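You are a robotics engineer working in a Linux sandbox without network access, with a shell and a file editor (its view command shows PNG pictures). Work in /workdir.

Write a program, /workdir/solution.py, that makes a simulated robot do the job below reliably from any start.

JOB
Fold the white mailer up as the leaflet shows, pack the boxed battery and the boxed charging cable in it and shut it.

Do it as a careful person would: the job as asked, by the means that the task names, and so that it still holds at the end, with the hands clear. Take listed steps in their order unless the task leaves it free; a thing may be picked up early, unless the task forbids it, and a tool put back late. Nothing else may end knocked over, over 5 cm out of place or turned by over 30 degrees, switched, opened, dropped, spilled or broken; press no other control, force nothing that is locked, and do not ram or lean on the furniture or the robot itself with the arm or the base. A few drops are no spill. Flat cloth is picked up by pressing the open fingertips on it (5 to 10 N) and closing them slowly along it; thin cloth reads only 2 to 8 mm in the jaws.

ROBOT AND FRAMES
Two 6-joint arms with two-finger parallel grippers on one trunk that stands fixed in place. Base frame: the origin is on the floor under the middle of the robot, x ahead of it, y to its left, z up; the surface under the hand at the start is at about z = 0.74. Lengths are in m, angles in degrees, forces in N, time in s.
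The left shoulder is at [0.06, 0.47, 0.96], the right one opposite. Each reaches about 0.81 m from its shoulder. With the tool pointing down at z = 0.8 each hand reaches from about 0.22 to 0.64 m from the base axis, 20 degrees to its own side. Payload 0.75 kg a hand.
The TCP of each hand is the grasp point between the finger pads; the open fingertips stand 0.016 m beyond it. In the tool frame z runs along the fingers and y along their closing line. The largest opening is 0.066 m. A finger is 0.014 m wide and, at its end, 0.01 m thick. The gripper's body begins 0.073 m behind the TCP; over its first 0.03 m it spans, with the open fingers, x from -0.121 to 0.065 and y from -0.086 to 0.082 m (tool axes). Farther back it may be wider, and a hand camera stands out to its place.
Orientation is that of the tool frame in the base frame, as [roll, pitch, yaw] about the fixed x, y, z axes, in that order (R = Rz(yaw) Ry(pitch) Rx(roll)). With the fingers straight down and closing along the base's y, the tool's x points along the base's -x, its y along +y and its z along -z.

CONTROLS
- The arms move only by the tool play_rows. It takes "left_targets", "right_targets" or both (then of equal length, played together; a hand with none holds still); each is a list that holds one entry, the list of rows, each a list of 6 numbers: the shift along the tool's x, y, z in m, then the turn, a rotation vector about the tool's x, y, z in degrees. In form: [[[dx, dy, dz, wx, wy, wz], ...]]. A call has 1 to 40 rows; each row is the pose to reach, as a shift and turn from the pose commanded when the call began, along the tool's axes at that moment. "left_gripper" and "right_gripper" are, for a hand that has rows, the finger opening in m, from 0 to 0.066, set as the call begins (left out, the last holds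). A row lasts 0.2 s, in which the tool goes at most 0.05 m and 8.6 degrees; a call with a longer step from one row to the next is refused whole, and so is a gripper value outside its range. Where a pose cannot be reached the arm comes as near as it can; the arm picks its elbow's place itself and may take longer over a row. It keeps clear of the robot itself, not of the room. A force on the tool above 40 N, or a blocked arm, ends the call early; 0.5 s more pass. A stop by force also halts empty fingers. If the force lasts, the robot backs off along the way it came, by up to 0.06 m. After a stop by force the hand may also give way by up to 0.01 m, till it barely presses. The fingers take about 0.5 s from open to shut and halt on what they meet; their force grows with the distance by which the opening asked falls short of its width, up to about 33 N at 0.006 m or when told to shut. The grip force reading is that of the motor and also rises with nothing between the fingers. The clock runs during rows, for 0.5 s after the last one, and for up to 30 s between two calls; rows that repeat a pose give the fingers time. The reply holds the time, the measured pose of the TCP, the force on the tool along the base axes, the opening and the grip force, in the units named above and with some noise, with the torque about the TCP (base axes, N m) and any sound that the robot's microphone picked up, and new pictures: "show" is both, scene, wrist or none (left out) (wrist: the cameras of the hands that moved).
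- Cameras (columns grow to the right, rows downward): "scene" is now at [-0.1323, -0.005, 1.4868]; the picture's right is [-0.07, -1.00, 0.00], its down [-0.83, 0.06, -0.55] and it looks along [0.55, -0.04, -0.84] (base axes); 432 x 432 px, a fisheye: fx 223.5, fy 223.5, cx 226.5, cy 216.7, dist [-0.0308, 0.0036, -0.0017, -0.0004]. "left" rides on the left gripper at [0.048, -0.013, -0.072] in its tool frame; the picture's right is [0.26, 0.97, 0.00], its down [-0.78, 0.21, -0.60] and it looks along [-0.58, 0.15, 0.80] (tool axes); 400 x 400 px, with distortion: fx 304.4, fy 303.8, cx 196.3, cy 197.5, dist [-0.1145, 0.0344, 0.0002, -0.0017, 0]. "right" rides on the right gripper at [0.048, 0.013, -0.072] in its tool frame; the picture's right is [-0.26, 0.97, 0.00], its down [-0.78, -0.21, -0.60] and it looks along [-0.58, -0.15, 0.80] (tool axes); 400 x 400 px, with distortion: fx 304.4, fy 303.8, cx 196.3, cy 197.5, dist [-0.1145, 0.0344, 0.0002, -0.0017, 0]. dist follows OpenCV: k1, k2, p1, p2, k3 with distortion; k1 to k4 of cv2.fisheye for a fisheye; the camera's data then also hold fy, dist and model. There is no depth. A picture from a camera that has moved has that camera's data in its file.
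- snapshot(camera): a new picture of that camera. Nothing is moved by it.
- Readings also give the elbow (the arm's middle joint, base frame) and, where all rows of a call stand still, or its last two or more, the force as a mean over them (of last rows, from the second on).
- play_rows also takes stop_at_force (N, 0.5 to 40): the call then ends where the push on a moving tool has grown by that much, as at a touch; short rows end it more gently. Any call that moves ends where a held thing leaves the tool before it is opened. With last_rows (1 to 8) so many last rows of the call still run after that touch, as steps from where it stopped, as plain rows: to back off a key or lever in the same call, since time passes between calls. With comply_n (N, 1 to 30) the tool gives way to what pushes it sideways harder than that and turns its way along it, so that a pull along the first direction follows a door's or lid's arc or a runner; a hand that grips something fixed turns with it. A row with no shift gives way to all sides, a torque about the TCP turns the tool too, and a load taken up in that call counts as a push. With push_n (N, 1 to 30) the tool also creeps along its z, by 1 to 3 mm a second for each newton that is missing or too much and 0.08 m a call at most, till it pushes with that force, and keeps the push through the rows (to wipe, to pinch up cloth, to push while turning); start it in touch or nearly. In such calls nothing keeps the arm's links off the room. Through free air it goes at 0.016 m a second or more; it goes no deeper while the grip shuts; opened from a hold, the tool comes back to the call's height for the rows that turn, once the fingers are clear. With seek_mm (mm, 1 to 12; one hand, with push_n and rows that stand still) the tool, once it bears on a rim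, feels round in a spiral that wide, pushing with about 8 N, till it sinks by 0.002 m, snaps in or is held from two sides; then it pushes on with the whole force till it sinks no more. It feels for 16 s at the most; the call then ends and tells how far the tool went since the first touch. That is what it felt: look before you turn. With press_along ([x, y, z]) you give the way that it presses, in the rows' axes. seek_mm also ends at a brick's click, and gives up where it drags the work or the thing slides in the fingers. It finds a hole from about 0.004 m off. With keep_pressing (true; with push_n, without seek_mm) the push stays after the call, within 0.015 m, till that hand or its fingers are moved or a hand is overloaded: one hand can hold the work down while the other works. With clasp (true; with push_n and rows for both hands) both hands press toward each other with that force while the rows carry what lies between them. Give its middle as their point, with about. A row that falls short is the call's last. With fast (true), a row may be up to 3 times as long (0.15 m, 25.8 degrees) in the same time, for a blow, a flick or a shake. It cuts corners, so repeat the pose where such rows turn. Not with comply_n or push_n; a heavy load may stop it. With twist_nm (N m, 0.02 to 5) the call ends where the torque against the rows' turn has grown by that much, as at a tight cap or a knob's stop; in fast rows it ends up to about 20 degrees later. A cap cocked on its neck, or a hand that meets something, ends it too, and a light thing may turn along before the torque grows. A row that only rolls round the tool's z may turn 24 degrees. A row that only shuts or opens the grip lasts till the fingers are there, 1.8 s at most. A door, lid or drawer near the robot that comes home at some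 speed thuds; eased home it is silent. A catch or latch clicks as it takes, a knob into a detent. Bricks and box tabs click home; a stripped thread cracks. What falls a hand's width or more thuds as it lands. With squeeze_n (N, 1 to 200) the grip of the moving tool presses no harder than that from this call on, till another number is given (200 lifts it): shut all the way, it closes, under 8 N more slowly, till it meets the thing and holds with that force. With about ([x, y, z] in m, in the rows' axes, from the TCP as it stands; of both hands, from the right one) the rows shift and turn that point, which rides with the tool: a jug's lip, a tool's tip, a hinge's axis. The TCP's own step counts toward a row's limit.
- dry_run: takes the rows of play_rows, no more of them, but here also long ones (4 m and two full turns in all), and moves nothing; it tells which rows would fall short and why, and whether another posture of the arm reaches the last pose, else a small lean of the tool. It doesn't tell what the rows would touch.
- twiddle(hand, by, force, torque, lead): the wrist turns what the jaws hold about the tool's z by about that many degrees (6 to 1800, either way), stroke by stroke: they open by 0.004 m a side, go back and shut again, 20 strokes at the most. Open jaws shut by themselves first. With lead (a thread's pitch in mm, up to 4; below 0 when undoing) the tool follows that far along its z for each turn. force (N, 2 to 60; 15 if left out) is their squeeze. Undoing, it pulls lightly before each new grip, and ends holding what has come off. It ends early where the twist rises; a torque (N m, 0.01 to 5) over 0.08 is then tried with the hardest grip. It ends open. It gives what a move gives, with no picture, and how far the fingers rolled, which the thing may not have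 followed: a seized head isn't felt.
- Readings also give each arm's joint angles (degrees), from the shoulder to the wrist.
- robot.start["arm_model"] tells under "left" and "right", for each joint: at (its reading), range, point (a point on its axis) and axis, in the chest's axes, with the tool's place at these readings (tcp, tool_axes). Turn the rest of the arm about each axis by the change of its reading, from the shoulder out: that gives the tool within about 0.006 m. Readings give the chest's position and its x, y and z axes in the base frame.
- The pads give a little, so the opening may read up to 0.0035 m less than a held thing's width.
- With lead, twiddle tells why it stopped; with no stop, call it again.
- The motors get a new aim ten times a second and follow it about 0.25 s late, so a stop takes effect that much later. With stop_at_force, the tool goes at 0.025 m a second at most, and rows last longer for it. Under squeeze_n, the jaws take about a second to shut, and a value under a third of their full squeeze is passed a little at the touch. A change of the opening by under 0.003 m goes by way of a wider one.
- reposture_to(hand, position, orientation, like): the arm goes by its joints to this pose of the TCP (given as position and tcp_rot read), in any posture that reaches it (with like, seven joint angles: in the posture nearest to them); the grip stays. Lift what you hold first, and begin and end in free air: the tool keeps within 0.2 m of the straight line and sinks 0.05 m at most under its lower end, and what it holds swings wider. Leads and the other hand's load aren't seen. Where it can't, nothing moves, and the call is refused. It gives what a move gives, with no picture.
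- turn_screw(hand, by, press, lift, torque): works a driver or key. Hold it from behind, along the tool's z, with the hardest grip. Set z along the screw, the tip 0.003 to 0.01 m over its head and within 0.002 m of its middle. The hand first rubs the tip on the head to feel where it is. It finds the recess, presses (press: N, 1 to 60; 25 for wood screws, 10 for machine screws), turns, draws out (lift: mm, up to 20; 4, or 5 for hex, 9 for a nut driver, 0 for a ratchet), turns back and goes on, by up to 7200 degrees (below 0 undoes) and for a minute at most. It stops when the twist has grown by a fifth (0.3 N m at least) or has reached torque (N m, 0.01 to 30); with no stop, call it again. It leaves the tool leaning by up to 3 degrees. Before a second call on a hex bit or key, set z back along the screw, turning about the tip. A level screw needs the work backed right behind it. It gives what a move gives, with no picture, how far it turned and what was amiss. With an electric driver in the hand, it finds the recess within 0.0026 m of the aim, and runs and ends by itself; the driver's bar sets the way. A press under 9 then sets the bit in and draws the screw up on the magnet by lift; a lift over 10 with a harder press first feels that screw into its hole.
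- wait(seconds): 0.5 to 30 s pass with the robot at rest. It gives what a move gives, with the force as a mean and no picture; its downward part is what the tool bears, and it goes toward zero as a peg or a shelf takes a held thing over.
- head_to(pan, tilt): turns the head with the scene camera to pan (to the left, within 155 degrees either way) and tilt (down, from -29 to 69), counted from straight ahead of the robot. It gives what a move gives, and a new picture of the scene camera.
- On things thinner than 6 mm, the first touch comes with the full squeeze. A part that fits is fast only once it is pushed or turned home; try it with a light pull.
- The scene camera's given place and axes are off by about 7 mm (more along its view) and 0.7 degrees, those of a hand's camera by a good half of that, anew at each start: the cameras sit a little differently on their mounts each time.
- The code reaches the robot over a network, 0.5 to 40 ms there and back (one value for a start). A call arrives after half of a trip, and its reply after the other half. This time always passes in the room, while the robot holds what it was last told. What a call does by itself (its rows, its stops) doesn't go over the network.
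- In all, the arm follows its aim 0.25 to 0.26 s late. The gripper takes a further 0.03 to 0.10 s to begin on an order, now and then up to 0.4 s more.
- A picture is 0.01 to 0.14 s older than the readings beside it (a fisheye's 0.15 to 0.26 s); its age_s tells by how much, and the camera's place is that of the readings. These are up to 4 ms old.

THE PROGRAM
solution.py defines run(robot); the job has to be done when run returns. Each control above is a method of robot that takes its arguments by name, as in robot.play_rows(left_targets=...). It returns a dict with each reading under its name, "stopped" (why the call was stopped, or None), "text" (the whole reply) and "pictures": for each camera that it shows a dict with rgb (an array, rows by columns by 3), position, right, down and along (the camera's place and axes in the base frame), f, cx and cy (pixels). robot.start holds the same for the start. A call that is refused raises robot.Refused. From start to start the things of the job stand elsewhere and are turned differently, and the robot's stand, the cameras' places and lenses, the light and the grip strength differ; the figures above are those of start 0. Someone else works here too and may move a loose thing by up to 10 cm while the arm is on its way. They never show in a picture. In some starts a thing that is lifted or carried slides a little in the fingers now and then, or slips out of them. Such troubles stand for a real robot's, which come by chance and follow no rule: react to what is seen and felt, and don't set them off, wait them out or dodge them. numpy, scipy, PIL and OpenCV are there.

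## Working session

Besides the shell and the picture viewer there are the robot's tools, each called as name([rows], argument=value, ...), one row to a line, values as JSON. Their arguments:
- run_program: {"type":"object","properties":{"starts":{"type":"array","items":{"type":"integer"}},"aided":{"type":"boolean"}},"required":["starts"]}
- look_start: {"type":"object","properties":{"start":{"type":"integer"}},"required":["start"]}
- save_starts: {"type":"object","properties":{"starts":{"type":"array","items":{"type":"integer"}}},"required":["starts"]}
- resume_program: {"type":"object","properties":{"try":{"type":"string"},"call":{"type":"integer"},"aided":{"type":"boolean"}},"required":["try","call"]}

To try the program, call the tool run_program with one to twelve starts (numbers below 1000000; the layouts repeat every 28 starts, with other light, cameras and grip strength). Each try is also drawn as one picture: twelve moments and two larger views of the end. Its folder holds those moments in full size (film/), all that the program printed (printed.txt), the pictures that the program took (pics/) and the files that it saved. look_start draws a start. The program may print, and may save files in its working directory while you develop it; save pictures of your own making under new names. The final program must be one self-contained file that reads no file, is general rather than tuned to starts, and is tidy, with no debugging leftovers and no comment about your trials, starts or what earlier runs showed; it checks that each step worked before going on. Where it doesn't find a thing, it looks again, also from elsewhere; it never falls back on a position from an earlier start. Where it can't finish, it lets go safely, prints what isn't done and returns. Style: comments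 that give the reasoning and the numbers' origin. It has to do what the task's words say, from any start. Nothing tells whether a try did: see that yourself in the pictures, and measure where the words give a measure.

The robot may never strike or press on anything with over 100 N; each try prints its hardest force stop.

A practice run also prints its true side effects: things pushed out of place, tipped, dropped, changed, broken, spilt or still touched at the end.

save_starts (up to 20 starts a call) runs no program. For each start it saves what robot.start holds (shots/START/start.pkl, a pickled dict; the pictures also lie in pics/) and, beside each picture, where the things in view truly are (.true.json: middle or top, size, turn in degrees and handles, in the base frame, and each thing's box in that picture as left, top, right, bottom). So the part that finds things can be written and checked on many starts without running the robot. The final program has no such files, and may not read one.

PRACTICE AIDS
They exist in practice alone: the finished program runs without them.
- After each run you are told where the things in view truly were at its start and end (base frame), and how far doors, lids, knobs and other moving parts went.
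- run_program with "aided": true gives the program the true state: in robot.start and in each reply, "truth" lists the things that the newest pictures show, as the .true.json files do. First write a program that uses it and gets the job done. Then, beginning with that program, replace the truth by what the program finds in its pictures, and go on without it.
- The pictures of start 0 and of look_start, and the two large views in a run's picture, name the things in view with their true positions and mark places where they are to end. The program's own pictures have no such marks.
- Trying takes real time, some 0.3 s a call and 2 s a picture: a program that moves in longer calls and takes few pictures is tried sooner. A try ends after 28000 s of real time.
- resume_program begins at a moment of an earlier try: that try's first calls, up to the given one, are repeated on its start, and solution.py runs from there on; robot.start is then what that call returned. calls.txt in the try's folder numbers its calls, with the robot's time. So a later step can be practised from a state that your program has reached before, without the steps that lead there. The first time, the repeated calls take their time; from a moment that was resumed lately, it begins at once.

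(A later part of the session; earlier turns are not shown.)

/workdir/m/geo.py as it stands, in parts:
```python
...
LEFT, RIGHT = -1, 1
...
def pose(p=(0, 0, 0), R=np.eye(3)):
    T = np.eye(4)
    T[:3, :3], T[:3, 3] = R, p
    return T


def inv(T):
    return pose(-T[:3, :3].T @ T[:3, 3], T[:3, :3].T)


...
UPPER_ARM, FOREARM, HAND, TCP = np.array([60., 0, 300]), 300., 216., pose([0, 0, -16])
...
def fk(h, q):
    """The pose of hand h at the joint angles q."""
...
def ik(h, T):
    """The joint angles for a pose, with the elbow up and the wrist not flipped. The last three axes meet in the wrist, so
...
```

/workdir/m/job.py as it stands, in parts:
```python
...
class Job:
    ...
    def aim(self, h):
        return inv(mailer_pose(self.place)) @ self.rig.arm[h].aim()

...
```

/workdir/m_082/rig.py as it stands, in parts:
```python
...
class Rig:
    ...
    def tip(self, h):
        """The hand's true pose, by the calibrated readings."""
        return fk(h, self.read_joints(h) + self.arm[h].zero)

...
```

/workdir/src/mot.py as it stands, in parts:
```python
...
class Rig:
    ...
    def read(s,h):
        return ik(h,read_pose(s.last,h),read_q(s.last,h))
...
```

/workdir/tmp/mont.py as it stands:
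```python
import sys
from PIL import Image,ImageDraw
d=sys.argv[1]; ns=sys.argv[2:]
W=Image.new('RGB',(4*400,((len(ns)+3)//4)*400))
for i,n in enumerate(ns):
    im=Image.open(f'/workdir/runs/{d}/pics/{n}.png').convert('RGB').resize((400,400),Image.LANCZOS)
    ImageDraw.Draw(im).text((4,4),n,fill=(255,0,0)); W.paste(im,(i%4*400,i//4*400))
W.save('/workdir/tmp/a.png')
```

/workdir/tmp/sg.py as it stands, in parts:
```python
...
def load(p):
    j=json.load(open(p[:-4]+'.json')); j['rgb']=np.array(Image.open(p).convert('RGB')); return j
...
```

```bash
cd /workdir; cat m/dev.py; cat b.sh; cat fin.py | head -60; sed -n 1,423p m/eye.py | grep -n "def " ; python3 tmp/mont.py 085_start531427 092_scene 095_left 102_left 121_left 139_left 317_left
```

```text
import pickle,traceback,time
LOG=[]; TRUTH={}; SEEN={}; LOOKS=[]; DEV=dict(adopt=False,first=0,last=99,resume=None,audit=True)
def say(*a):
    np.set_printoptions(precision=1,suppress=True,linewidth=250)
    open('out.txt','a').write(' '.join(str(x) for x in a).replace('np.float64','').replace('np.float32','').replace('array','')+'\n')
def note_call(rig,name,r):
    rig.n=getattr(rig,'n',0)+1
    if 'truth' in r and r.get('pictures'): TRUTH['last']=parse_truth(r['truth'])
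    LOG.append(dict(n=rig.n,name=name,r={k:v for k,v in r.items() if k!='pictures'},arm={h:dict(a.__dict__) for h,a in rig.arm.items()}))
    extra=[l[:110] for l in r['text'].split('\n') if l.strip() and not l.startswith(('left_','right_','time','chest','head ','taken','stops so far')) and 'joints allow' not in l]
    if extra: say('call',rig.n,extra)
def flat(o):
    if type(o).__name__ in CLS: return ('@obj',type(o).__name__,flat(o.__dict__))
    if isinstance(o,dict): return {k:flat(v) for k,v in o.items()}
    if isinstance(o,list): return [flat(v) for v in o]
    return o
CLS=('Job','Rig','Arm','View','Item')
def unflat(o):
    if isinstance(o,tuple) and len(o)==3 and isinstance(o[0],str) and o[0]=='@obj':
        x=object.__new__(globals()[o[1]]); x.__dict__.update(unflat(o[2])); return x
    if isinstance(o,dict): return {k:unflat(v) for k,v in o.items()}
    if isinstance(o,list): return [unflat(v) for v in o]
    return o
def ckpt(job,name):
    rb=job.rig.robot; job.rig.robot=None; job.rig.last={k:v for k,v in job.rig.last.items() if k!='pictures'}
    pickle.dump(flat(job),open(f'ck_{name}.pkl','wb')); job.rig.robot=rb
    open(f'ck_{name}.txt','w').write(repr(sig(job.rig.last)))
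def sig(r): return [float(r['time_s'])/100]+[float(x) for x in list(r['left_position'])+list(r['right_position'])]
def restore(robot,path):
    job=unflat(pickle.load(open('/workdir/runs/'+path,'rb'))); job.rig.robot=robot
    job.folds={**dict.fromkeys(PANELS,0),**job.folds}
    for i in job.items: i.__dict__.setdefault('packed',DEV['first']>7); i.__dict__.setdefault('taken',None); i.__dict__.setdefault('level',0); i.__dict__.setdefault('hand',i.__dict__.get('side'))
    return job
TN={'front wall':'front','back wall':'back','lid':'lid','tuck flap':'tuck','white mailer':'floor','boxed battery':'battery','boxed charging cable':'cable'}
for _s in HANDS:
    for _a,_b in (('front ear','front ear'),('back ear','back ear'),('lid wing','wing'),('outer wall','outer'),('wall top','top'),('inner wall','inner')): TN[NAME[_s]+' '+_a]=(_b,_s)
def short(n): return n if isinstance(n,str) else NAME[n[1]][0].upper()+''.join(w[0] for w in n[0].split())
def fmt(folds): return ' '.join(f'{short(n)}={a:.0f}' for n,a in folds.items() if abs(a)>0.9 or n in SEEN)
def parse_truth(things): return {TN.get(x['name'].replace('white mailer ',''),x['name']):x for x in things}
def true_state(job,t):
    folds={n:t[n]['now'] for n in PANELS if n in t and 'now' in t[n]}
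    TRUTH.setdefault('folds',{}).update(folds); allf={**job.folds,**TRUTH['folds']}; F=frames(allf)
    known=[n for n in folds if n in ('front','back','lid','tuck') and (PANELS[n][0]=='floor' or PANELS[n][0] in folds) or n[0]=='outer']
    A=np.array([apply(F[n],PANELS[n][1]) for n in known]+([[0,0,0]] if 'floor' in t else []))
    Bw=np.array([t[n]['pivot'] for n in known]+([t['floor']['centre']] if 'floor' in t else []))*1000
    if len(A)<2: return None,folds,allf
    f=lambda x:np.r_[(apply(mailer_pose(x),A)-Bw)[:,:2].ravel(),(x[2]-t['floor']['yaw'])*2 if 'floor' in t else 0]
    p=least_squares(f,job.place).x
    if not job.bias.any() and not any(job.folds.values()): job.bias=job.place-p; say('bias',job.bias); job.bias[2]=0
    return p+job.bias,folds,allf
def gather(job,cams,t=None):
    t=dict(t or {})
    for c in cams:
        r=job.rig.robot.snapshot(camera=c); job.rig.n+=1; t.update(parse_truth(r.get('truth',[])))
    return t
def aided(job): return 'truth' in job.rig.robot.start
def audit(job,tag,*hands):
    if not aided(job): return say('A',job.rig.n,tag)
    t=gather(job,[NAME[h] for h in hands]+['scene']); p,folds,allf=true_state(job,t)
    new={n:a for n,a in folds.items() if abs(a-SEEN.get(n,999 if abs(a)>1 else 0))>1.5}; SEEN.update(new)
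    e=[(job.where(h)[:3,3]-job.aim(h)[:3,3]).round() for h in hands[:1]]
    its=[(i.name,apply(inv(mailer_pose(job.place)),np.array(t[i.name]['centre'])*1000+[*job.bias[:2],0]),round(wrap(t[i.name]['yaw']-job.place[2],180))) for i in job.items if i.name in t and tag=='packed']
    say('T',job.rig.n,tag,'off',None if p is None else p-job.place,*e,*(['tilt',t['floor']['tilt']] if t.get('floor',{}).get('tilt') else []),fmt(new),*its)
def keep(view): return dict(rgb=view.rgb.astype(np.uint8),K=view.K,dist=view.dist,fisheye=view.fisheye,camera=view.camera)
def audit_look(job,h,view,guesses,found):
    rec=dict(kind='look',n=job.rig.n,h=h,view=keep(view),place=job.place,folds=dict(job.folds),guesses=guesses,arm={k:(job.rig.tip(k),job.rig.width(k)) for k in HANDS}); LOOKS.append(rec)
    q=found and f'share {found[2].share:.2f} n {len(found[2].index)} doubt {max(found[2].doubt[:3]):.1f}'
    if not aided(job): say('L',job.rig.n,q,found and found[0]-job.place,found and fmt(found[1])); return found
    p,folds,allf=true_state(job,gather(job,['scene'],TRUTH['last'])); rec.update(tplace=p,tfolds=allf)
    if p is None: p=job.place
    say('L',job.rig.n,q,'moved',p-job.place,'err',found and found[0]-p,found and ' '.join(f'{short(n)}={folds.get(n,np.nan):.0f}/{a:.0f}' for n,a in found[1].items() if abs(a-folds.get(n,a))>3 or n in (guesses or [{}])[0]))
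    if DEV['adopt']: return p,{n:(90 if a==90 and abs(allf.get(n,0)-90)<5 else allf.get(n,a)) for n,a in {**job.folds,**(guesses or [{}])[0]}.items()},Fit(0,np.zeros(3),1,0,0,0)
    return found
def true_item(item):
    t=TRUTH.get('last',{}).get(item.name)
    return t and np.r_[np.array(t['centre'][:2])*1000,t['yaw']]+DEV['job'].bias
def audit_item(item,view,score,place,fit):
    t=true_item(item); LOOKS.append(dict(kind='item',n=DEV['job'].rig.n,name=item.name,view=keep(view),place=place,tplace=t))
    e=place+(fit.x[:3] if fit else 0)-(0 if t is None else t); e[2]=wrap(e[2],180)
    say('I',DEV['job'].rig.n,item.name,f'score {score:.2f}',fit and f'share {fit.share:.2f} n {len(fit.index)} z {fit.x[3]:.1f}','at' if t is None else 'err',e)
def audit_held(item,view,T,fit):
    job=DEV['job']; t=TRUTH.get('last',{}).get(item.name); h=item.hand
    LOOKS.append(dict(kind='held',n=job.rig.n,name=item.name,view=keep(view),T=T,truth=t,bias=getattr(job,'bias',0)))
    say('H',job.rig.n,item.name,'w',round(job.rig.width(h),1),fit and (round(fit.share,2),fit.x),t and (apply(inv(T),np.array(t['centre'])*1000+[*job.bias[:2],0])-Z*item.size[2]/2,t.get('tilt')))
def check_hands(rig,paths,grip):
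    worst=999
    for i in range(0,max(map(len,paths.values()))):
        T={h:fk(h,(paths[h][min(i,len(paths[h])-1)][0] if h in paths else rig.arm[h].q)+rig.arm[h].zero) for h in HANDS}
        if gap(T[LEFT],T[RIGHT])[0]>400: continue
        w={h:(grip or {}).get(h,rig.arm[h].opening) for h in HANDS}
        worst=min(worst,*(np.min(hand_distance(T[h],w[h],np.concatenate(hand_points(T[-h],w[-h])))) for h in HANDS))
    if worst<18: say('HANDS',rig.n+1,round(worst))
def note_trouble(job,e): say('TROUBLE',job.rig.n,repr(e)[:160],[f'{f.name}:{f.lineno}' for f in traceback.extract_tb(e.__traceback__)][1:]); audit(job,'trouble')
def run(robot):
    t0=time.time()
    try:
        if robot.start['time_s']>1:
            import glob
            f=min(sorted(glob.glob('/workdir/runs/*/ck_*.txt'))[::-1],key=lambda f:np.abs(np.array(eval(open(f).read()))-sig(robot.start)).sum())[14:-3]
            say('resumed',f); DEV['first']=int(f.split('_')[-1][:-1]); DEV['first']-=(f<'075' and DEV['first']>3); job=restore(robot,f+'pkl'); job.rig.last=robot.start
        else: job=Job(robot); job.bias=np.zeros(3)
        DEV['job']=job
        for k,(title,step) in enumerate(STEPS):
            if DEV['first']<=k<=DEV['last']:
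                if k: ckpt(job,k)
                say('==',k,title,'call',getattr(job.rig,'n',0),'t',job.rig.last['time_s'],'real',round(time.time()-t0))
                if not carry_out(job,title,step): raise Failed('gave up')
        audit(job,'packed'); ckpt(job,DEV['last']+1); say('== END call',job.rig.n,'t',job.rig.last['time_s'],'real',round(time.time()-t0))
    except Exception as e: say('FAIL',repr(e)[:200],[f'{f.name}:{f.lineno}' for f in traceback.extract_tb(e.__traceback__)][1:])
    finally: pickle.dump(LOG,open('log.pkl','wb')); pickle.dump(LOOKS,open('looks.pkl','wb'))
#!/bin/bash
# ./b.sh "adopt=True,first=0,last=5,resume='071_start5/ck_3.pkl'" [extra files]
cd /workdir; o="$1"; shift; cat m/geo.py m/rig.py m/eye.py m/job.py m/fold.py m/pack.py m/main.py m/dev.py "$@" > solution.py; echo "DEV.update($o)" >> solution.py; python3 -m py_compile solution.py
# builds the clean solution.py from m/ (dev hooks stripped)
import re,ast
t=''.join(open(f'/workdir/m/{n}.py').read() for n in 'geo rig eye job fold pack main'.split())
t='\n'.join(l for l in t.split('\n') if not re.match(r'\s*(say|audit|audit_item|audit_held|note_call|note_trouble|check_hands)\(|\s*found = audit_look\(',l))
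ast.parse(t); assert not re.search(r'\b(say|audit\w*|note_\w+|check_hands|DEV|truth|open)\(',t)
open('/workdir/solution.py','w').write(t); print(len(t.split('\n')),'lines, longest',max(map(len,t.split('\n'))))
4:def camera_in_hand(h):
9:def hand_camera(h, q, zero, mount):
13:def looking(h, eye, at, spin):
24:    def __init__(self, picture, camera=None):
34:    def project(self, P, camera=None):
51:    def past_platform(self, P):
56:    def from_above(self, xs, ys, z):
62:def sample(image, uv):
68:def rim_of(outline, step):
77:def mailer_faces(view, T, folds):
86:def cover(view, faces, scale=1):
94:def silhouette(view, faces):
112:def trace(colour, uv, normal, reach):
130:def fit_outline(view, colour, model, spread, reaches):
165:def card_colour(view, faces):
183:def best_match(scores, cell, corner, kernels_at, yaws):
195:def stencil(outlines, yaw, cell, size):
204:def card_map(view, xs, ys):
213:def find_mailer(view, folds, near, yaws):
219:    def kernel(yaw):
227:def table_edge(view):
234:def fit_mailer(view, place, folds, guesses, reaches):
237:    def faces(at, angles):
240:    def refine(start):
241:        def state(x):
258:def balanced(image):
272:    def __init__(self, name, size, hand):
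281:    def faces(self, T=None):
284:    def ink(self, image):
292:    def colour(self, view):
298:    def find(self, view, xs, ys, ruled_out=(), level=0, labelled=0.6):
311:        def kernel(yaw):
318:    def match(self, view, near, level, labelled):
320:        def model(x):
330:    def measure(self, view, near):
346:    def slip(self, view, T):
354:def survey_postures(job, h, count=6):
375:def blank_edges(view, place, reaches):
380:    def model(x):
388:def calibrate(job):
400:    def camera(x, h, q):
403:    def errors(x):
```

View /workdir/tmp/a.png

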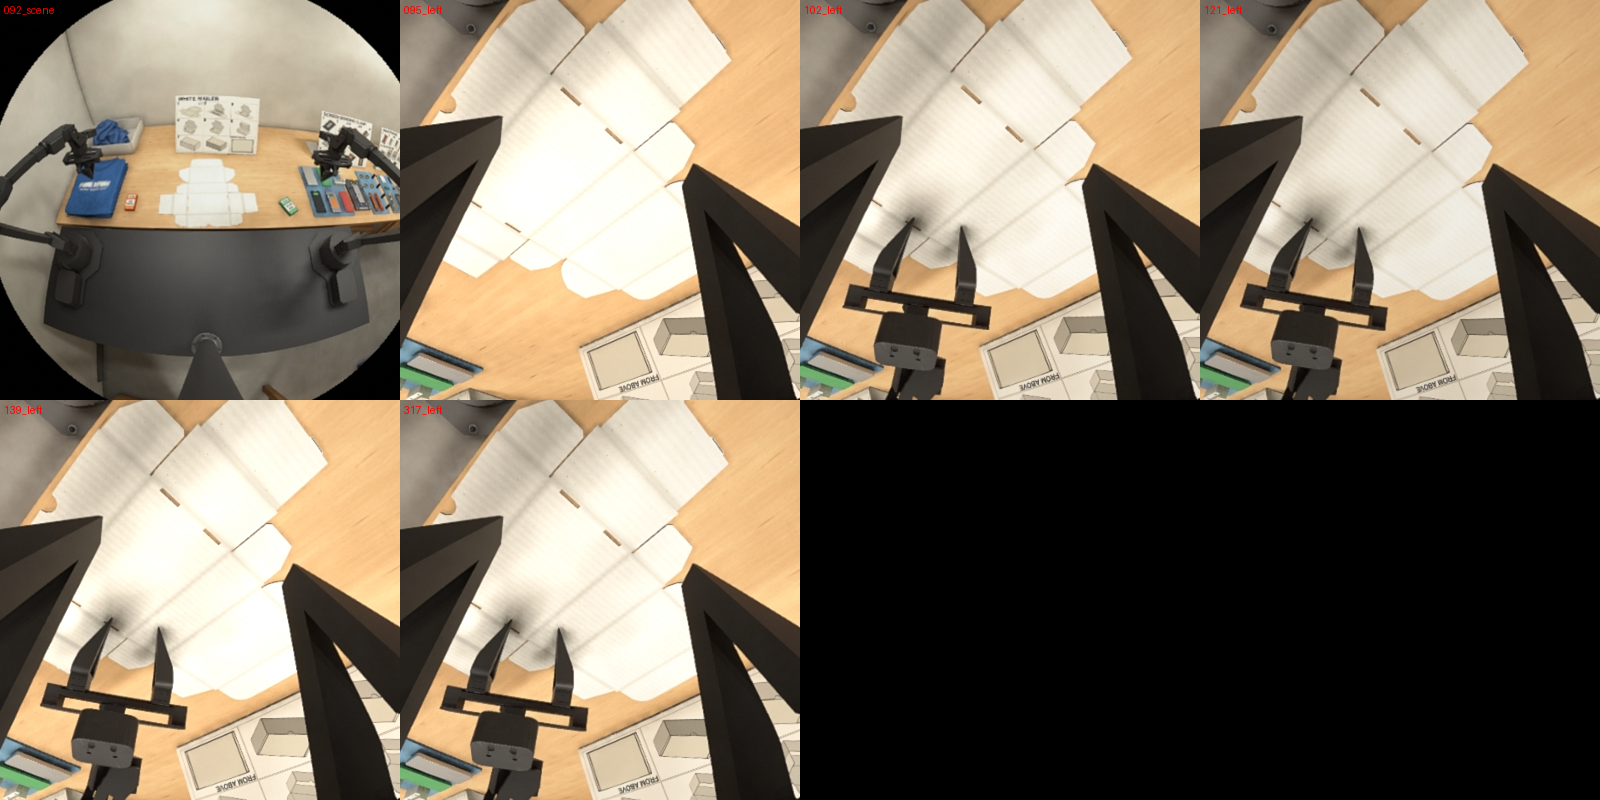

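```bash
cd /workdir; sed -n 195,256p m/eye.py; sed -n 350,423p m/eye.py; ./b.sh "first=0,last=2"; cat o.sh; cat last.sh
```

```text
def stencil(outlines, yaw, cell, size):
    """The outlines, turned by yaw and filled, on a grid with their origin in its middle."""
    shape = np.zeros((2 * size + 1, 2 * size + 1), np.uint8)
    for outline in outlines:
        corners = apply(pose(R=turn(Z * yaw)), outline)[:, 1::-1] / cell + size
        cv2.fillPoly(shape, [np.round(corners * 16).astype(np.int32)], 1, shift=4)
    return shape


def card_map(view, xs, ys):
    """The table from above: 1 on white card, -1 on wood, 0 on anything else."""
    red, _, blue = np.moveaxis(view.from_above(xs, ys, TABLE) + 1, -1, 0)
    middle = np.outer((xs > 250) & (xs < 550), abs(ys) < 350)
    lit = red > 0.55 * np.percentile(red[middle], 70)
    wood, white = np.percentile((blue / red)[middle & lit], [25, 92])
    return np.clip((blue / red - (wood + white) / 2) / (white - wood) * 3, -1, 1) * lit * (blue / red < white + 0.2)


def find_mailer(view, folds, near, yaws):
    """Score and rough place of the best match for the mailer: card within its outline, wood around it. Standing panels are
    drawn as the camera sees them against the table when the mailer is near the given point."""
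    cell, eye = 4, view.camera[:3, 3]
    xs, ys = np.arange(0, 850, cell), np.arange(-550, 550, cell)

    def kernel(yaw):
        faces = mailer_faces(view, mailer_pose([*near, yaw]), folds)
        shape = stencil([eye + (P - eye) * (TABLE - eye[2]) / (P[:, 2:] - eye[2]) - [*near, 0] for P in faces], 0, cell, 78)
        around, rim = cv2.dilate(shape, np.ones((11, 11))) - shape, shape - cv2.erode(shape, np.ones((11, 11)))
        return [(rim / rim.sum() + 0.5 * shape / shape.sum() - 1.5 * around / around.sum()) / 3]
    return best_match([card_map(view, xs, ys)], cell, (xs[0], ys[0]), kernel, yaws)


def table_edge(view):
    """The x at which the table's wood begins."""
    xs, ys = np.arange(170, 560, 2), np.arange(-340, 340, 4)
    wood = (card_map(view, xs, ys) < -0.5).mean(1)
    return xs[np.argmax(wood > 0.3)]


def fit_mailer(view, place, folds, guesses, reaches):
    """The mailer's place and fold angles in a picture: (place, folds, fit), or None. The expected folds compete with that
    one of the guesses which covers most card and least wood, so a fold that has failed is noticed."""
    def faces(at, angles):
        return mailer_faces(view, mailer_pose(at), angles)

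    def refine(start):
        def state(x):
            return place + x[:3], {**start, **{name: start[name] + a for name, a in zip(loose, x[3:])}}
        # Flat and locked panels have no freedom, and the head's camera is too coarse for the angles of the others.
        loose = [name for name, angle in start.items() if angle not in (0, 90) and not view.fisheye]
        fit = fit_outline(view, colour, lambda x: faces(*state(x)), [8, 8, 3] + [3] * len(loose), reaches)
        return fit and (*state(fit.x), fit)
    colour = card_colour(view, faces(place, folds))
    found = refine(folds)
    if guesses:
        vote, at = colour[..., 1] - colour[..., 2], found[0] if found and found[2].share > 0.5 else place
        rivals = [{**folds, **guess} for guess in guesses]
        other = refine(max(rivals, key=lambda angles: (cover(view, faces(at, angles)) * vote).sum()))
        if not found or other and other[2].share > found[2].share + 0.02:
            return other
    return found

        audit_held(self, view, T, fit)
        return fit.x if fit and fit.share > 0.4 else None


def survey_postures(job, h, count=6):
    """Postures in which the hand's camera sees the flat blank, with room to everything and as different in each joint as
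    can be, since only then the joints' errors can be told apart."""
    rng, options = np.random.default_rng(3), []
    for _ in range(20000):
        at = apply(mailer_pose(job.place), [rng.uniform(-30, 100) * h, rng.uniform(-20, 120), 0])
        eye = at + rng.uniform([-150, -170, 200], [150, 170, 330])
        T = looking(h, eye, at, rng.uniform(0, 360))
        q = ik(h, T)
        if (joint_room(q) > 6 and T[2, 3] > 850 and T[2, 2] < -0.55 and 250 < T[0, 3] < 500 and abs(q[3]) < 60 and eye[0] > 220
                and job.clearance(h, q, WIDEST) > 50):
            options.append(q)
        if len(options) == 60:
            break
    options, chosen = np.array(options), options[:1]
    while len(chosen) < count:
        apart = np.min([np.linalg.norm((options - q) * [3, 2, 2, 2, 2, 1], axis=1) for q in chosen], 0)
        chosen.append(options[apart.argmax()])
    return sorted(chosen, key=lambda q: q[5])


def blank_edges(view, place, reaches):
    """Points of the flat blank's outline, where the picture shows them and the outline's normals there."""
    T = mailer_pose(place)
    faces = mailer_faces(view, T, {})

    def model(x):
        return [apply(view.camera @ twist(x) @ inv(view.camera), face) for face in faces]
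    fit = fit_outline(view, card_colour(view, faces), model, [10, 10, 10, 3, 3, 3], reaches)
    if fit and fit.share > 0.65 and len(fit.index) > 40:
        return apply(inv(T), np.concatenate(faces))[fit.index], fit.edge, fit.normal
    return None


def calibrate(job):
    """Finds the errors of the joint readings and of the cameras' seats together with the blank's place, by fitting the
    blank's known outline in six pictures from each hand. Returns that place, or None if the pictures disagree."""
    rig, place, shots = job.rig, job.place, []
    for h in HANDS:
        for q in survey_postures(job, h):
            shots.append((h, View(job.travel(h, fk(h, q), show='wrist')['pictures'][NAME[h]]), rig.read_joints(h)))
        job.park(h)
    # Expected errors: 1.5 degrees a joint add up to the 2 to 6 degrees that the robot's description gives for the hand; it
    # gives about 4 mm and 0.4 degrees for the camera.
    spread, x = np.tile([1.5] * 6 + [3, 3, 5, 0.4, 0.4, 0.4], 2), np.zeros(27)

    def camera(x, h, q):
        return hand_camera(h, q, *x[:24].reshape(2, 2, 6)[HANDS.index(h)])

    def errors(x):
        return np.concatenate([x[:24] / spread * 1.5] + [
            ((view.project(apply(mailer_pose(place + x[24:]), P), camera(x, h, q)) - edge) * normal).sum(1)
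            for h, view, q, (P, edge, normal) in good])
    for reaches in ((40, 30, 20, 10, 5, 3), (20, 10, 5, 3)):
        good = []
        for h, view, q in shots:
            view.camera = camera(x, h, q)
            edges = blank_edges(view, place + x[24:], reaches)
            good += [(h, view, q, edges)] if edges else []
        if not good:
            return None
        fit = least_squares(errors, x, loss='soft_l1', f_scale=0.7)
        x = fit.x
        say('calibrated', len(good), np.median(abs(fit.fun)).round(2), place + x[24:])
    # The edges are good to 0.3 pixels; twice that is left over only if the blank was moved or mistaken.
    if min(sum(shot[0] == h for shot in good) for h in HANDS) < 4 or np.median(abs(fit.fun)) > 0.7:
        return None
    for h, (zero, mount) in zip(HANDS, x[:24].reshape(2, 2, 6)):
        rig.arm[h].zero, rig.arm[h].mount = zero, mount
    return place + x[24:]
#!/bin/bash
# ./o.sh RUN [regex to drop] [width]
cd /workdir; for d in runs/$1*; do echo "# $d"; grep -vE "^(sight|calibrated|bias|resumed|width)${2:+|$2}" $d/out.txt | sed -E 's/ +/ /g; s/\[ /[/g; s/\. /  /g; s/ +/ /g; s/\.\]/]/g' | cut -c1-${3:-170}; done
#!/bin/bash
cd /workdir; d=$(ls -d runs/* | tail -1); echo $d; tail -${2:-80} $d/out.txt | cut -c1-260; tail -8 $d/printed.txt | cut -c1-300
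n=$(ls $d/pics/*.png 2>/dev/null| grep -v "/000_" | grep -E "${1:-left|right}" | wc -l)
[ $n -gt 0 ] && python3 mont.py ${3:-5} ${4:-320} $(ls $d/pics/*.png | grep -v "/000_" | grep -E "${1:-left|right}" | tail -${5:-15})
```

run_program(starts=[531427], aided=true)

```text
start 531427: the program ran to its end; ended at 482 s after 223 calls; force stops 0; side effects: none; picture: runs/086_start531427/film.png
truly, at the start (base frame, m): white mailer middle [0.346, -0.071, 0.741], turned -78.0 degrees; boxed battery middle [0.334, -0.367, 0.748], turned 120.0 degrees; white mailer inside top [0.349, -0.07, 0.742], turned -78.0 degrees; boxed charging cable middle [0.355, 0.241, 0.749], turned 125.0 degrees; white mailer left wall top middle [0.315, 0.077, 0.741], turned to 0.0 degrees (shut 90.0, open 0.0); white mailer left outer wall middle [0.321, 0.047, 0.741], turned to -0.0 degrees (shut 90.0, open 0.0); white mailer left inner wall middle [0.308, 0.107, 0.741], turned to 0.0 degrees (shut 90.0, open 0.0); white mailer left back ear middle [0.402, 0.055, 0.741], turned to 0.0 degrees (shut 90.0, open 0.0); white mailer left front ear middle [0.244, 0.022, 0.741], turned to -0.0 degrees (shut 90.0, open 0.0); white mailer left lid wing middle [0.486, 0.065, 0.741], turned to 0.0 degrees (shut 90.0, open 0.0); white mailer back wall middle [0.426, -0.054, 0.741], turned to -0.0 degrees (shut 90.0, open 0.0); white mailer right inner wall middle [0.383, -0.249, 0.741], turned to 0.0 degrees (shut 90.0, open 0.0); white mailer right wall top middle [0.376, -0.219, 0.741], turned to 0.0 degrees (shut 90.0, open 0.0); white mailer right outer wall middle [0.37, -0.188, 0.741], turned to -0.0 degrees (shut 90.0, open 0.0); white mailer front wall middle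 [0.265, -0.088, 0.741], turned to 0.0 degrees (shut 90.0, open 0.0); white mailer right front ear middle [0.289, -0.197, 0.741], turned to -0.0 degrees (shut 90.0, open 0.0)
truly, at the end (base frame, m): white mailer middle [0.355, -0.007, 0.741], turned -90.0 degrees; boxed battery middle [0.334, -0.367, 0.748], turned 120.0 degrees; white mailer inside top [0.359, -0.007, 0.742], turned -90.0 degrees; boxed charging cable middle [0.346, 0.329, 0.749], turned 89.0 degrees; white mailer right back ear middle [0.436, -0.119, 0.741], turned to 0.1 degrees (shut 90.0, open 0.0); white mailer back wall middle [0.437, -0.007, 0.741], turned to 0.0 degrees (shut 90.0, open 0.0); white mailer right outer wall middle [0.355, -0.127, 0.741], turned to 0.0 degrees (shut 90.0, open 0.0); white mailer right wall top middle [0.355, -0.159, 0.741], turned to -0.0 degrees (shut 90.0, open 0.0); white mailer right front ear middle [0.297, -0.119, 0.768], turned to -5.7 degrees (shut 90.0, open 0.0); white mailer front wall middle [0.299, -0.008, 0.77], turned to 85.6 degrees (shut 90.0, open 0.0); white mailer right lid wing middle [0.521, -0.111, 0.741], turned to 0.1 degrees (shut 90.0, open 0.0); white mailer right inner wall middle [0.356, -0.189, 0.741], turned to -0.0 degrees (shut 90.0, open 0.0); white mailer lid middle [0.519, -0.007, 0.741], turned to 0.0 degrees (shut 90.0, open 0.0); white mailer left back ear middle [0.435, 0.092, 0.762], turned to 61.8 degrees (shut 90.0, open 0.0); white mailer left front ear middle [0.296, 0.104, 0.768], turned to -5.7 degrees (shut 90.0, open 0.0); white mailer left outer wall middle [0.354, 0.113, 0.741], turned to 0.0 degrees (shut 90.0, open 0.0)
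truly, parts that move: white mailer left wall top turns from 90 (shut) to 0 (open) degrees: 0 at the start, 0 to 0 on the way, -0 at the end; white mailer left outer wall turns from 90 (shut) to 0 (open) degrees: -0 at the start, -0 to -0 on the way, 0 at the end; white mailer left inner wall turns from 90 (shut) to 0 (open) degrees: 0 at the start, 0 to 0 on the way, -0 at the end; white mailer left back ear turns from 90 (shut) to 0 (open) degrees: 0 at the start, -0.2 to 108.4 on the way, 61.8 at the end; white mailer left front ear turns from 90 (shut) to 0 (open) degrees: -0 at the start, -18.2 to -0 on the way, -5.7 at the end; white mailer left lid wing turns from 90 (shut) to 0 (open) degrees: 0 at the start, 0 to 0 on the way, -0 at the end; white mailer back wall turns from 90 (shut) to 0 (open) degrees: -0 at the start, -0.1 to -0 on the way, 0 at the end; white mailer right inner wall turns from 90 (shut) to 0 (open) degrees: 0 at the start, 0 to 0 on the way, -0 at the end
Trying to raise the front wall: the front wall would not come up.
```

```bash
cd /workdir; python3 fin.py; cat runs/086_start531427/out.txt | cut -c1-220
```

```text
1939 lines, longest 129
== 0 find the mailer call 0 t 0.0 real 0
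sight 0.81 (([353.7, -49. , -78.1]), (0.94))
calibrated 12 0.34 [350.8 -67.2 -77.5]
calibrated 12 0.33 [350.7 -67.2 -77.5]
sight 0.81 (([353.3, -49.2, -78.1]), (0.95))
bias [5.  3.9 0.6]
T 21 set up, home [359.   0. -90.] scene error [ -3.  -18.2   0.6] off [ 0.   0.  -0.6] 
== 1 lay it straight call 21 t 74.2 real 75
sight battery 0.58 [ 337. -368.  120.]
sight cable 0.4 [349. 244. 126.]
spot cable 348 330 76.0
sight cable 0.39 [349. 244. 126.]
I 29 cable score 0.51 share 0.99 n 175 z 1.7 err [-3.5 -2.6  1.1]
I 31 cable score 0.47 share 0.92 n 152 z 1.1 err [-3.8 -2.   0.8]
width cable 44.2
sight cable 0.46 [340. 337.  90.]
sight 0.74 (([350.5, -67.9, -77.6]), (0.94))
sight 0.8 (([358.2, -13.5, -85.5]), (0.92))
T 57 dragged off [-0.3 -0.9 -0.6] 
sight battery 0.58 [ 337. -368.  120.]
sight cable 0.46 [340. 337.  90.]
sight 0.75 (([358.1, -14. , -85.6]), (0.84))
sight 0.82 (([358.7,  -1.5, -89. ]), (0.99))
T 70 dragged off [ 1.3 -0.8 -1. ] 
sight battery 0.58 [ 337. -368.  120.]
sight cable 0.47 [340. 337.  90.]
sight battery 0.58 [ 337. -368.  120.]
sight cable 0.46 [340. 337.  90.]
== 2 raise the front wall call 74 t 160.9 real 173
L 78 share 0.99 n 178 doubt 0.4 moved [ 0.9 -0.7 -0.9] err [-0.5  0.   0.6] front=-0/0
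L 85 share 0.97 n 145 doubt 0.4 moved [ 0.5 -0.  -0.6] err [-0.3  0.4  0.9] front=0/0
T 92 pass1 front sink 4.7 off [ 0.3 -0.4 -0.9] [0. 0. 0.] 
T 98 front peak off [ 0.3 -0.4 -0.9] [1. 1. 0.] 
L 105 share 0.96 n 153 doubt 0.4 moved [ 0.3 -0.4 -0.9] err [-0.1  0.1  0.8] front=0/0 Rfe=0/-9
T 112 pass1 front sink 5.0 off [ 0.1 -0.1 -0.8] [ 0.  0. -0.] 
T 118 front peak off [ 0.1 -0.1 -0.8] [ 1.  1. -0.] 
L 125 share 0.95 n 150 doubt 0.4 moved [ 0.1 -0.1 -0.8] err [-0.4  0.2  0.8] front=0/1 Rfe=0/-9
T 132 pass1 front sink 4.7 off [ 0.4 -0.2 -0.8] [ 0. -0. -0.] 
T 138 front peak off [ 0.4 -0.2 -0.8] [ 1. -0.  0.] 
L 145 share 0.97 n 148 doubt 0.4 moved [ 0.4 -0.2 -0.8] err [-0.1 -0.1  0.9] front=0/0 Rfe=0/-9
T 152 pass1 front sink 4.6 off [ 0.1  0.1 -0.9] [-0. -0. -1.] 
T 158 front peak off [ 0.1 -0.3 -0.7] [ 1.  1. -0.] 
TROUBLE 161 Failed('the front wall would not come up') ['raise_front:1245']
T 162 trouble off [ 0.1 -0.3 -0.7] 
sight battery 0.58 [ 337. -368.  120.]
sight cable 0.47 [340. 337.  90.]
L 174 share 0.96 n 175 doubt 0.4 moved [ 0.1 -0.3 -0.7] err [-0.4  0.2  0.5] front=0/0 Lfe=0/-9 Rfe=0/-9
L 180 share 0.97 n 145 doubt 0.4 moved [ 0.5 -0.2 -0.6] err [-0.4  0.4  0.8] front=0/0 Rfe=0/-9
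T 187 pass1 front sink 2.9 off [ 0.3 -0.3 -0.7] [ 1. -8. -2.] front=35
T 193 front peak off [ 0.9 -0.5 -0.9] [ 1. -1.  3.] front=146 Lfe=-18 Rfe=-18
L 200 share 0.81 n 127 doubt 0.7 moved [ 0.4 -0.5 -0.8] err [0.  0.2 0.8] front=86/86 Rfe=-6/-9
L 203 share 0.80 n 121 doubt 0.7 moved [-0.  -0.2 -0.8] err [0.4 0.1 0.8] Lbe=0/0 Rfe=-6/-9
T 210 pass1 ('back ear', -1) sink 2.2 off [ 0.1 -0.6 -1. ] [-5.  1.  2.] front=86 Lbe=38 Rfe=-6
L 220 share 0.90 n 144 doubt 0.6 moved [ 0.1 -0.6 -1. ] err [-1.   0.4  0.7] Lbe=62/62 Rfe=-6/-9
T 223 packed off [ 0.5 -0.8 -0.6] Lfe=-6 Lbe=62 ('battery', ([360.1, -24.7,   8. ]), 29) ('cable', ([-335.7,   -4.1,    9. ]), -2)
== END call 223 t 481.9 real 709
```

```bash
cd /workdir; export OMP_NUM_THREADS=1; cat > tmp/fe.py <<'E'
import sys,pickle,numpy as np
exec(''.join(open(f'/workdir/m/{n}.py').read() for n in 'geo rig eye job fold pack main dev'.split()))
np.set_printoptions(precision=1,suppress=True,linewidth=200)
L=pickle.load(open(f'/workdir/runs/{sys.argv[1]}/log.pkl','rb'))
h=LEFT
for a,b in eval(sys.argv[2]):
  for e in L:
    if a<=e['n']<=b and 'left_position' in e['r']:
        r=e['r']; A=e['arm'][h]
        R=Rotation.from_euler('xyz',r['left_tcp_rot'],degrees=True).as_matrix()
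        T=pose(np.array(r['left_position'])*1000,R)@inv(TCP)
        q=ik(h,T); tip=fk(h,q+A['zero']); aim=fk(h,A['q']+A['zero'])
        print(e['n'],e['name'],'aim',aim[:3,3],'tip',tip[:3,3],'d',tip[:3,3]-aim[:3,3],'F',np.array(r['left_wrist_force']),'q',q)
  print()
print(L[-1]['arm'][h]['zero'],L[-1]['arm'][h]['mount'])
E
python3 tmp/fe.py 086_start531427 "[(86,94),(181,189),(204,210)]"; grep -h "pass1 front" runs/0[78]*/out.txt | awk '{print $6}' | sort -n | uniq -c | tr '\n' ';'; grep -h "pass1" runs/0[78]*/out.txt | grep -v front | grep -o "sink [-0-9.]*" | awk '{print int($2+10.5)-10}' | sort -n | uniq -c
```

```text
86 play_rows aim [317.4 127.3 925. ] tip [317.7 125.7 923.9] d [ 0.3 -1.7 -1.1] F [-7.   9.7 -2.8] q [55.  16.3 91.4 -3.1 71.2 -7.2]
87 play_rows aim [229.8  41.2 759.1] tip [230.1  40.8 759.4] d [ 0.3 -0.4  0.3] F [-6.2 13.2  4.8] q [ 59.8  42.8  84.8  22.2  63.3 134.5]
88 play_rows aim [229.8  41.2 740.1] tip [230.4  40.5 740.3] d [ 0.6 -0.7  0.3] F [-6.3 12.   4.3] q [ 59.8  45.1  84.6  22.5  61.2 133.8]
89 play_rows aim [244.8  41.5 739.3] tip [230.9  40.3 739.6] d [-13.9  -1.2   0.3] F [-19.1  17.9   8.3] q [ 59.5  46.3  82.7  22.6  63.6 133. ]
90 play_rows aim [258.5  41.7 775. ] tip [258.7  41.6 775.1] d [ 0.2 -0.1  0.1] F [-0.1 -0.8 -8.3] q [ 56.9  43.2  80.1  20.8  67.8 134. ]
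93 play_rows aim [243.8  41.5 740.3] tip [231.   41.1 739.8] d [-12.8  -0.3  -0.5] F [-17.8  19.8   9.3] q [ 59.5  46.1  82.9  22.5  63.5 133.2]
94 play_rows aim [282.8  42.4 778.6] tip [282.6  42.5 777.9] d [-0.2  0.1 -0.6] F [  8.4 -12.9  -7. ] q [ 62.6  30.2 102.4   3.7  31.5 142.6]

181 play_rows aim [317.5 127.1 925. ] tip [319.8 124.  925.3] d [ 2.3 -3.1  0.3] F [ 2.4 -2.8  3.8] q [54.9 16.5 90.8 -3.1 71.2 -7.4]
182 play_rows aim [229.9  40.9 759.1] tip [230.1  40.2 760.1] d [ 0.2 -0.7  1.1] F [-6.1 13.   4.8] q [ 59.8  42.5  85.1  22.2  62.8 134.5]
183 play_rows aim [229.9  40.9 740.1] tip [229.2  40.  742.2] d [-0.7 -0.9  2.1] F [-5.8  9.7  5.9] q [ 59.8  44.7  85.   22.9  61.  133.4]
184 play_rows aim [244.9  41.1 741.2] tip [239.9  40.7 741.8] d [-5.  -0.4  0.6] F [-12.1  15.    5.9] q [ 58.8  46.1  82.3  22.1  63.4 132.9]
185 play_rows aim [258.6  41.3 776.9] tip [250.6  40.7 774.7] d [-8.  -0.6 -2.2] F [-6.6  2.8 -8. ] q [ 57.6  43.6  79.7  21.1  69.  134.4]
188 play_rows aim [243.9  41.1 742.2] tip [231.8  40.9 741.5] d [-12.1  -0.2  -0.7] F [-18.8  16.9   8.8] q [ 59.5  45.9  82.9  22.4  63.5 133.2]
189 play_rows aim [282.8  42.  780.5] tip [278.6  40.3 782.4] d [-4.2 -1.7  1.9] F [  4.8 -12.8  -4.2] q [ 63.1  29.6 102.4   3.8  32.  142.9]

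204 play_rows aim [317.8 126.9 925. ] tip [319.4 127.  929.5] d [1.6 0.1 4.5] F [-3.9  5.1 -2.2] q [54.7 15.9 91.  -3.2 71.8 -7.3]
205 play_rows aim [434.3 153.7 756. ] tip [433.8 154.1 756.4] d [-0.5  0.4  0.4] F [-10.5  10.2   5.3] q [ 45.9  40.3  86.6 -14.6  50.8  46.1]
206 play_rows aim [434.3 153.7 737. ] tip [435.1 153.6 739.8] d [ 0.8 -0.   2.8] F [-7.8  7.1 10.5] q [ 45.9  42.3  86.6 -15.2  48.6  46.9]
207 play_rows aim [434.6 138.7 738.8] tip [435.6 143.8 739.7] d [1.  5.1 1. ] F [-11.9  17.    7.8] q [ 46.8  43.9  83.4 -15.1  51.2  47.5]
208 play_rows aim [434.8 127.6 767.9] tip [436.1 133.  769.6] d [1.3 5.4 1.7] F [-1.5  5.3 -4.6] q [ 47.6  41.6  80.9 -14.4  55.6  47.1]

[-1.7  0.3 -0.4  3.   1.   1.2] [ 1.   0.1 -6.9 -0.2  0.  -0.1]
      1 -4.1;      1 -3.3;      1 -3.0;      1 -1.9;      2 -0.5;      1 -0.4;      2 -0.3;      1 -0.2;      1 -0.0;      1 0.0;      1 0.1;      2 0.2;      4 0.3;      1 0.4;      3 0.5;      2 0.6;      1 0.7;      2 0.8;      1 0.9;      3 1.0;      2 1.1;      1 1.2;      9 1.3;      4 1.4;      4 1.5;      1 1.6;      3 1.7;      8 1.8;      4 1.9;      6 2.0;      5 2.1;      4 2.2;      2 2.4;      5 2.5;      1 2.6;      2 2.7;      1 2.8;      3 2.9;      2 3.0;      3 3.1;      2 3.2;      2 3.3;      1 3.4;      1 3.5;      2 3.6;      3 3.8;      1 4.2;      1 4.6;      2 4.7;      1 5.0;     16 0
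    115 1
     58 2
      1 3
```

```bash
cd /workdir; for f in runs/0[78]*/out.txt; do h=$(grep -o "home \[[0-9. ]*" $f | head -1 | tr -d '[' | awk '{print $2}'); [ -n "$h" ] && echo "$(dirname $f | sed 's/runs.//') $h $(grep 'pass1 front' $f | awk '{printf "%s ", $6}')"; done | awk '$2>351' ; ls shots | wc -l; python3 - <<'E'
import json,glob
for s in range(28):
    fs=glob.glob(f'/workdir/shots/{s}/**/*scene*.true.json',recursive=True)
    if not fs: continue
    t=json.load(open(fs[0])); t=t if isinstance(t,list) else t.get('things',t)
    d={x['name']:x for x in t}
    print(s,[ (k[:12],d[k].get('centre')) for k in ('replacement screen','white mailer') if k in d])
E
sed -n 1,75p m/pack.py
```

```text
071_start10 359. -0.3 0.3 1.3 0.3 
074_start11 357. 1.3 
074_start16 357. 0.5 
074_start2 359. 
075_start10 361. 3.2 
075_start11 357. 1.5 
075_start2 359. 3.0 
076_start15 361. 2.2 
076_start17 355. 2.5 
076_start34 357. 0.5 
076_start39 361. 1.8 
077_start30 359. 2.1 
077_start32 355. 1.7 
077_start38 357. 2.7 
077_start43 362. 1.6 
077_start67 359. 2.2 
078_start213 353. 3.4 
078_start34558 355. 2.5 
078_start93340 357. 1.3 
079_start101 353. 3.1 
079_start86 361. 2.7 2.5 
079_start90 355. -0.5 
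079_start94 361. 3.1 
079_start99 362. 1.8 
080_start123 359. 2.0 
080_start128 357. 1.3 1.3 
081_start150 359. 2.9 
082_start170 359. 2.1 2.0 
082_start174 355. 0.0 
082_start179 357. 2.1 
082_start185 353. 3.5 3.3 
086_start531427 359. 4.7 5.0 4.7 4.6 2.9 
20
0 [('white mailer', [0.354, -0.003, 0.741])]
1 [('white mailer', [0.297, -0.115, 0.741])]
2 [('white mailer', [0.365, 0.01, 0.741])]
3 [('white mailer', [0.351, -0.007, 0.741])]
4 [('white mailer', [0.288, 0.027, 0.741])]
5 [('white mailer', [0.304, -0.008, 0.741])]
6 [('white mailer', [0.333, -0.018, 0.741])]
7 [('white mailer', [0.349, -0.092, 0.741])]
8 [('replacement ', [0.305, -0.533, 0.754]), ('white mailer', [0.337, -0.063, 0.741])]
9 [('white mailer', [0.35, 0.007, 0.741])]
10 [('white mailer', [0.405, -0.083, 0.741])]
11 [('white mailer', [0.356, 0.086, 0.741])]
12 [('white mailer', [0.297, 0.068, 0.741])]
13 [('white mailer', [0.335, 0.02, 0.741])]
14 [('white mailer', [0.33, -0.02, 0.741])]
15 [('white mailer', [0.346, -0.071, 0.741])]
16 [('white mailer', [0.311, -0.053, 0.741])]
17 [('white mailer', [0.358, -0.087, 0.741])]
18 [('white mailer', [0.34, -0.035, 0.741])]
19 [('white mailer', [0.347, -0.059, 0.741])]


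# ---------------------------------------------------------------- packing
# The part of the table that the hands can reach.
TABLE_GRID = np.arange(190, 700, 3.), np.arange(-620, 620, 3.)
# The corners of that part of the mailer's floor which the wings and the tuck flap leave free.
FREE_FLOOR = np.array([[-80, -47], [80, 55]])
# The hand in a box's frame: across its width, the fingertips 4.5 mm over its underside, leaning by 12 degrees so that the
# body stays clear of the open lid.
GRASP = pose([0, 0, 4.5], tilt(RIGHT, 0, -12, -90))


def grasp_room(job, h, T):
    return min(job.room(h, T, WIDEST), job.room(h, shifted(T, Z * 40), WIDEST, job.cloud()))


def grasp_at(job, h, place):
    """The best pose in which the hand can take a box that lies at this place. A skew of 10 degrees still fits the jaws."""
    def merit(option):
        T, skew = option
        spare = min(job.rig.arm[h].spare(shifted(T, Z * z)) for z in (0, 90))
        return min(grasp_room(job, h, T), 20) + 30 * min(spare - 2, 0) - 0.2 * abs(skew) - gap(T, job.rig.arm[h].aim())[1] / 60
    options = [(mailer_pose(place + [0, 0, way + skew]) @ GRASP, skew) for way in (0, 180) for skew in (0, -10, 10)]
    return max(options, key=merit)[0]


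def sight_item(job, item, ruled_out=()):
    """Finds a box with the head's camera and gives it to the hand on its side."""
    for view in job.scenes():
        score, place = item.find(view, *TABLE_GRID, ruled_out)
        say('sight', item.name, round(score, 2), place)
        if score > 0.12:
            item.place, item.hand = place, RIGHT if place[1] < job.place[1] else LEFT
            return
    raise Failed(f'the {item.name} is not to be seen')


def corners_in_mailer(job, item):
    return apply(inv(mailer_pose(job.place)) @ mailer_pose(item.place), item.corners)[:, :2]


def in_tray(job, item):
    """Whether the walls are up and the middle of the box is between them."""
    return job.folds['outer', RIGHT] > 80 and (abs(corners_in_mailer(job, item).mean(0)) < PANELS['floor'][3][1, :2]).all()


def lies_inside(job, item):
    """Whether the box lies flat in the mailer, where it lets the lid shut."""
    if item.place is None or item.standing or not in_tray(job, item):
        return False
    corners = corners_in_mailer(job, item)
    return (corners > FREE_FLOOR[0]).all() and (corners < FREE_FLOOR[1]).all()


def hover(job, item):
    """Measures a sighted box from above with the hand's camera, until two views agree within 5 mm and degrees. Returns the
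    pose in which to take it, or None."""
    h, grasp = item.hand, None
    for roll, height in ((0, 90), (0, 62), (25, 95), (-25, 95), (0, 62)):
        T = grasp_at(job, h, item.place) @ pose(R=turn(X * roll))
        T = shifted(T, Z * height if roll == 0 else -T[:3, 2] * height)
        if job.rig.arm[h].spare(T) < 0 or job.room(h, T, WIDEST, job.cloud()) < 3:
            continue
        job.travel(h, T, WIDEST)
        rise = item.measure(job.rig.view(h), item.place)
        if rise is not None:
            before, grasp = grasp, shifted(grasp_at(job, h, item.place), Z * rise)
            if lies_inside(job, item) or before is not None and max(gap(before, grasp)) < 5:
                break
    return grasp


def draw(job, item, grasp):
    """Draws a box along with the fingertips pressed on its top: in the mailer to 6 mm inside the free floor, else toward the
    open table. One that stands on its edge is drawn crosswise, which lays it flat."""
```

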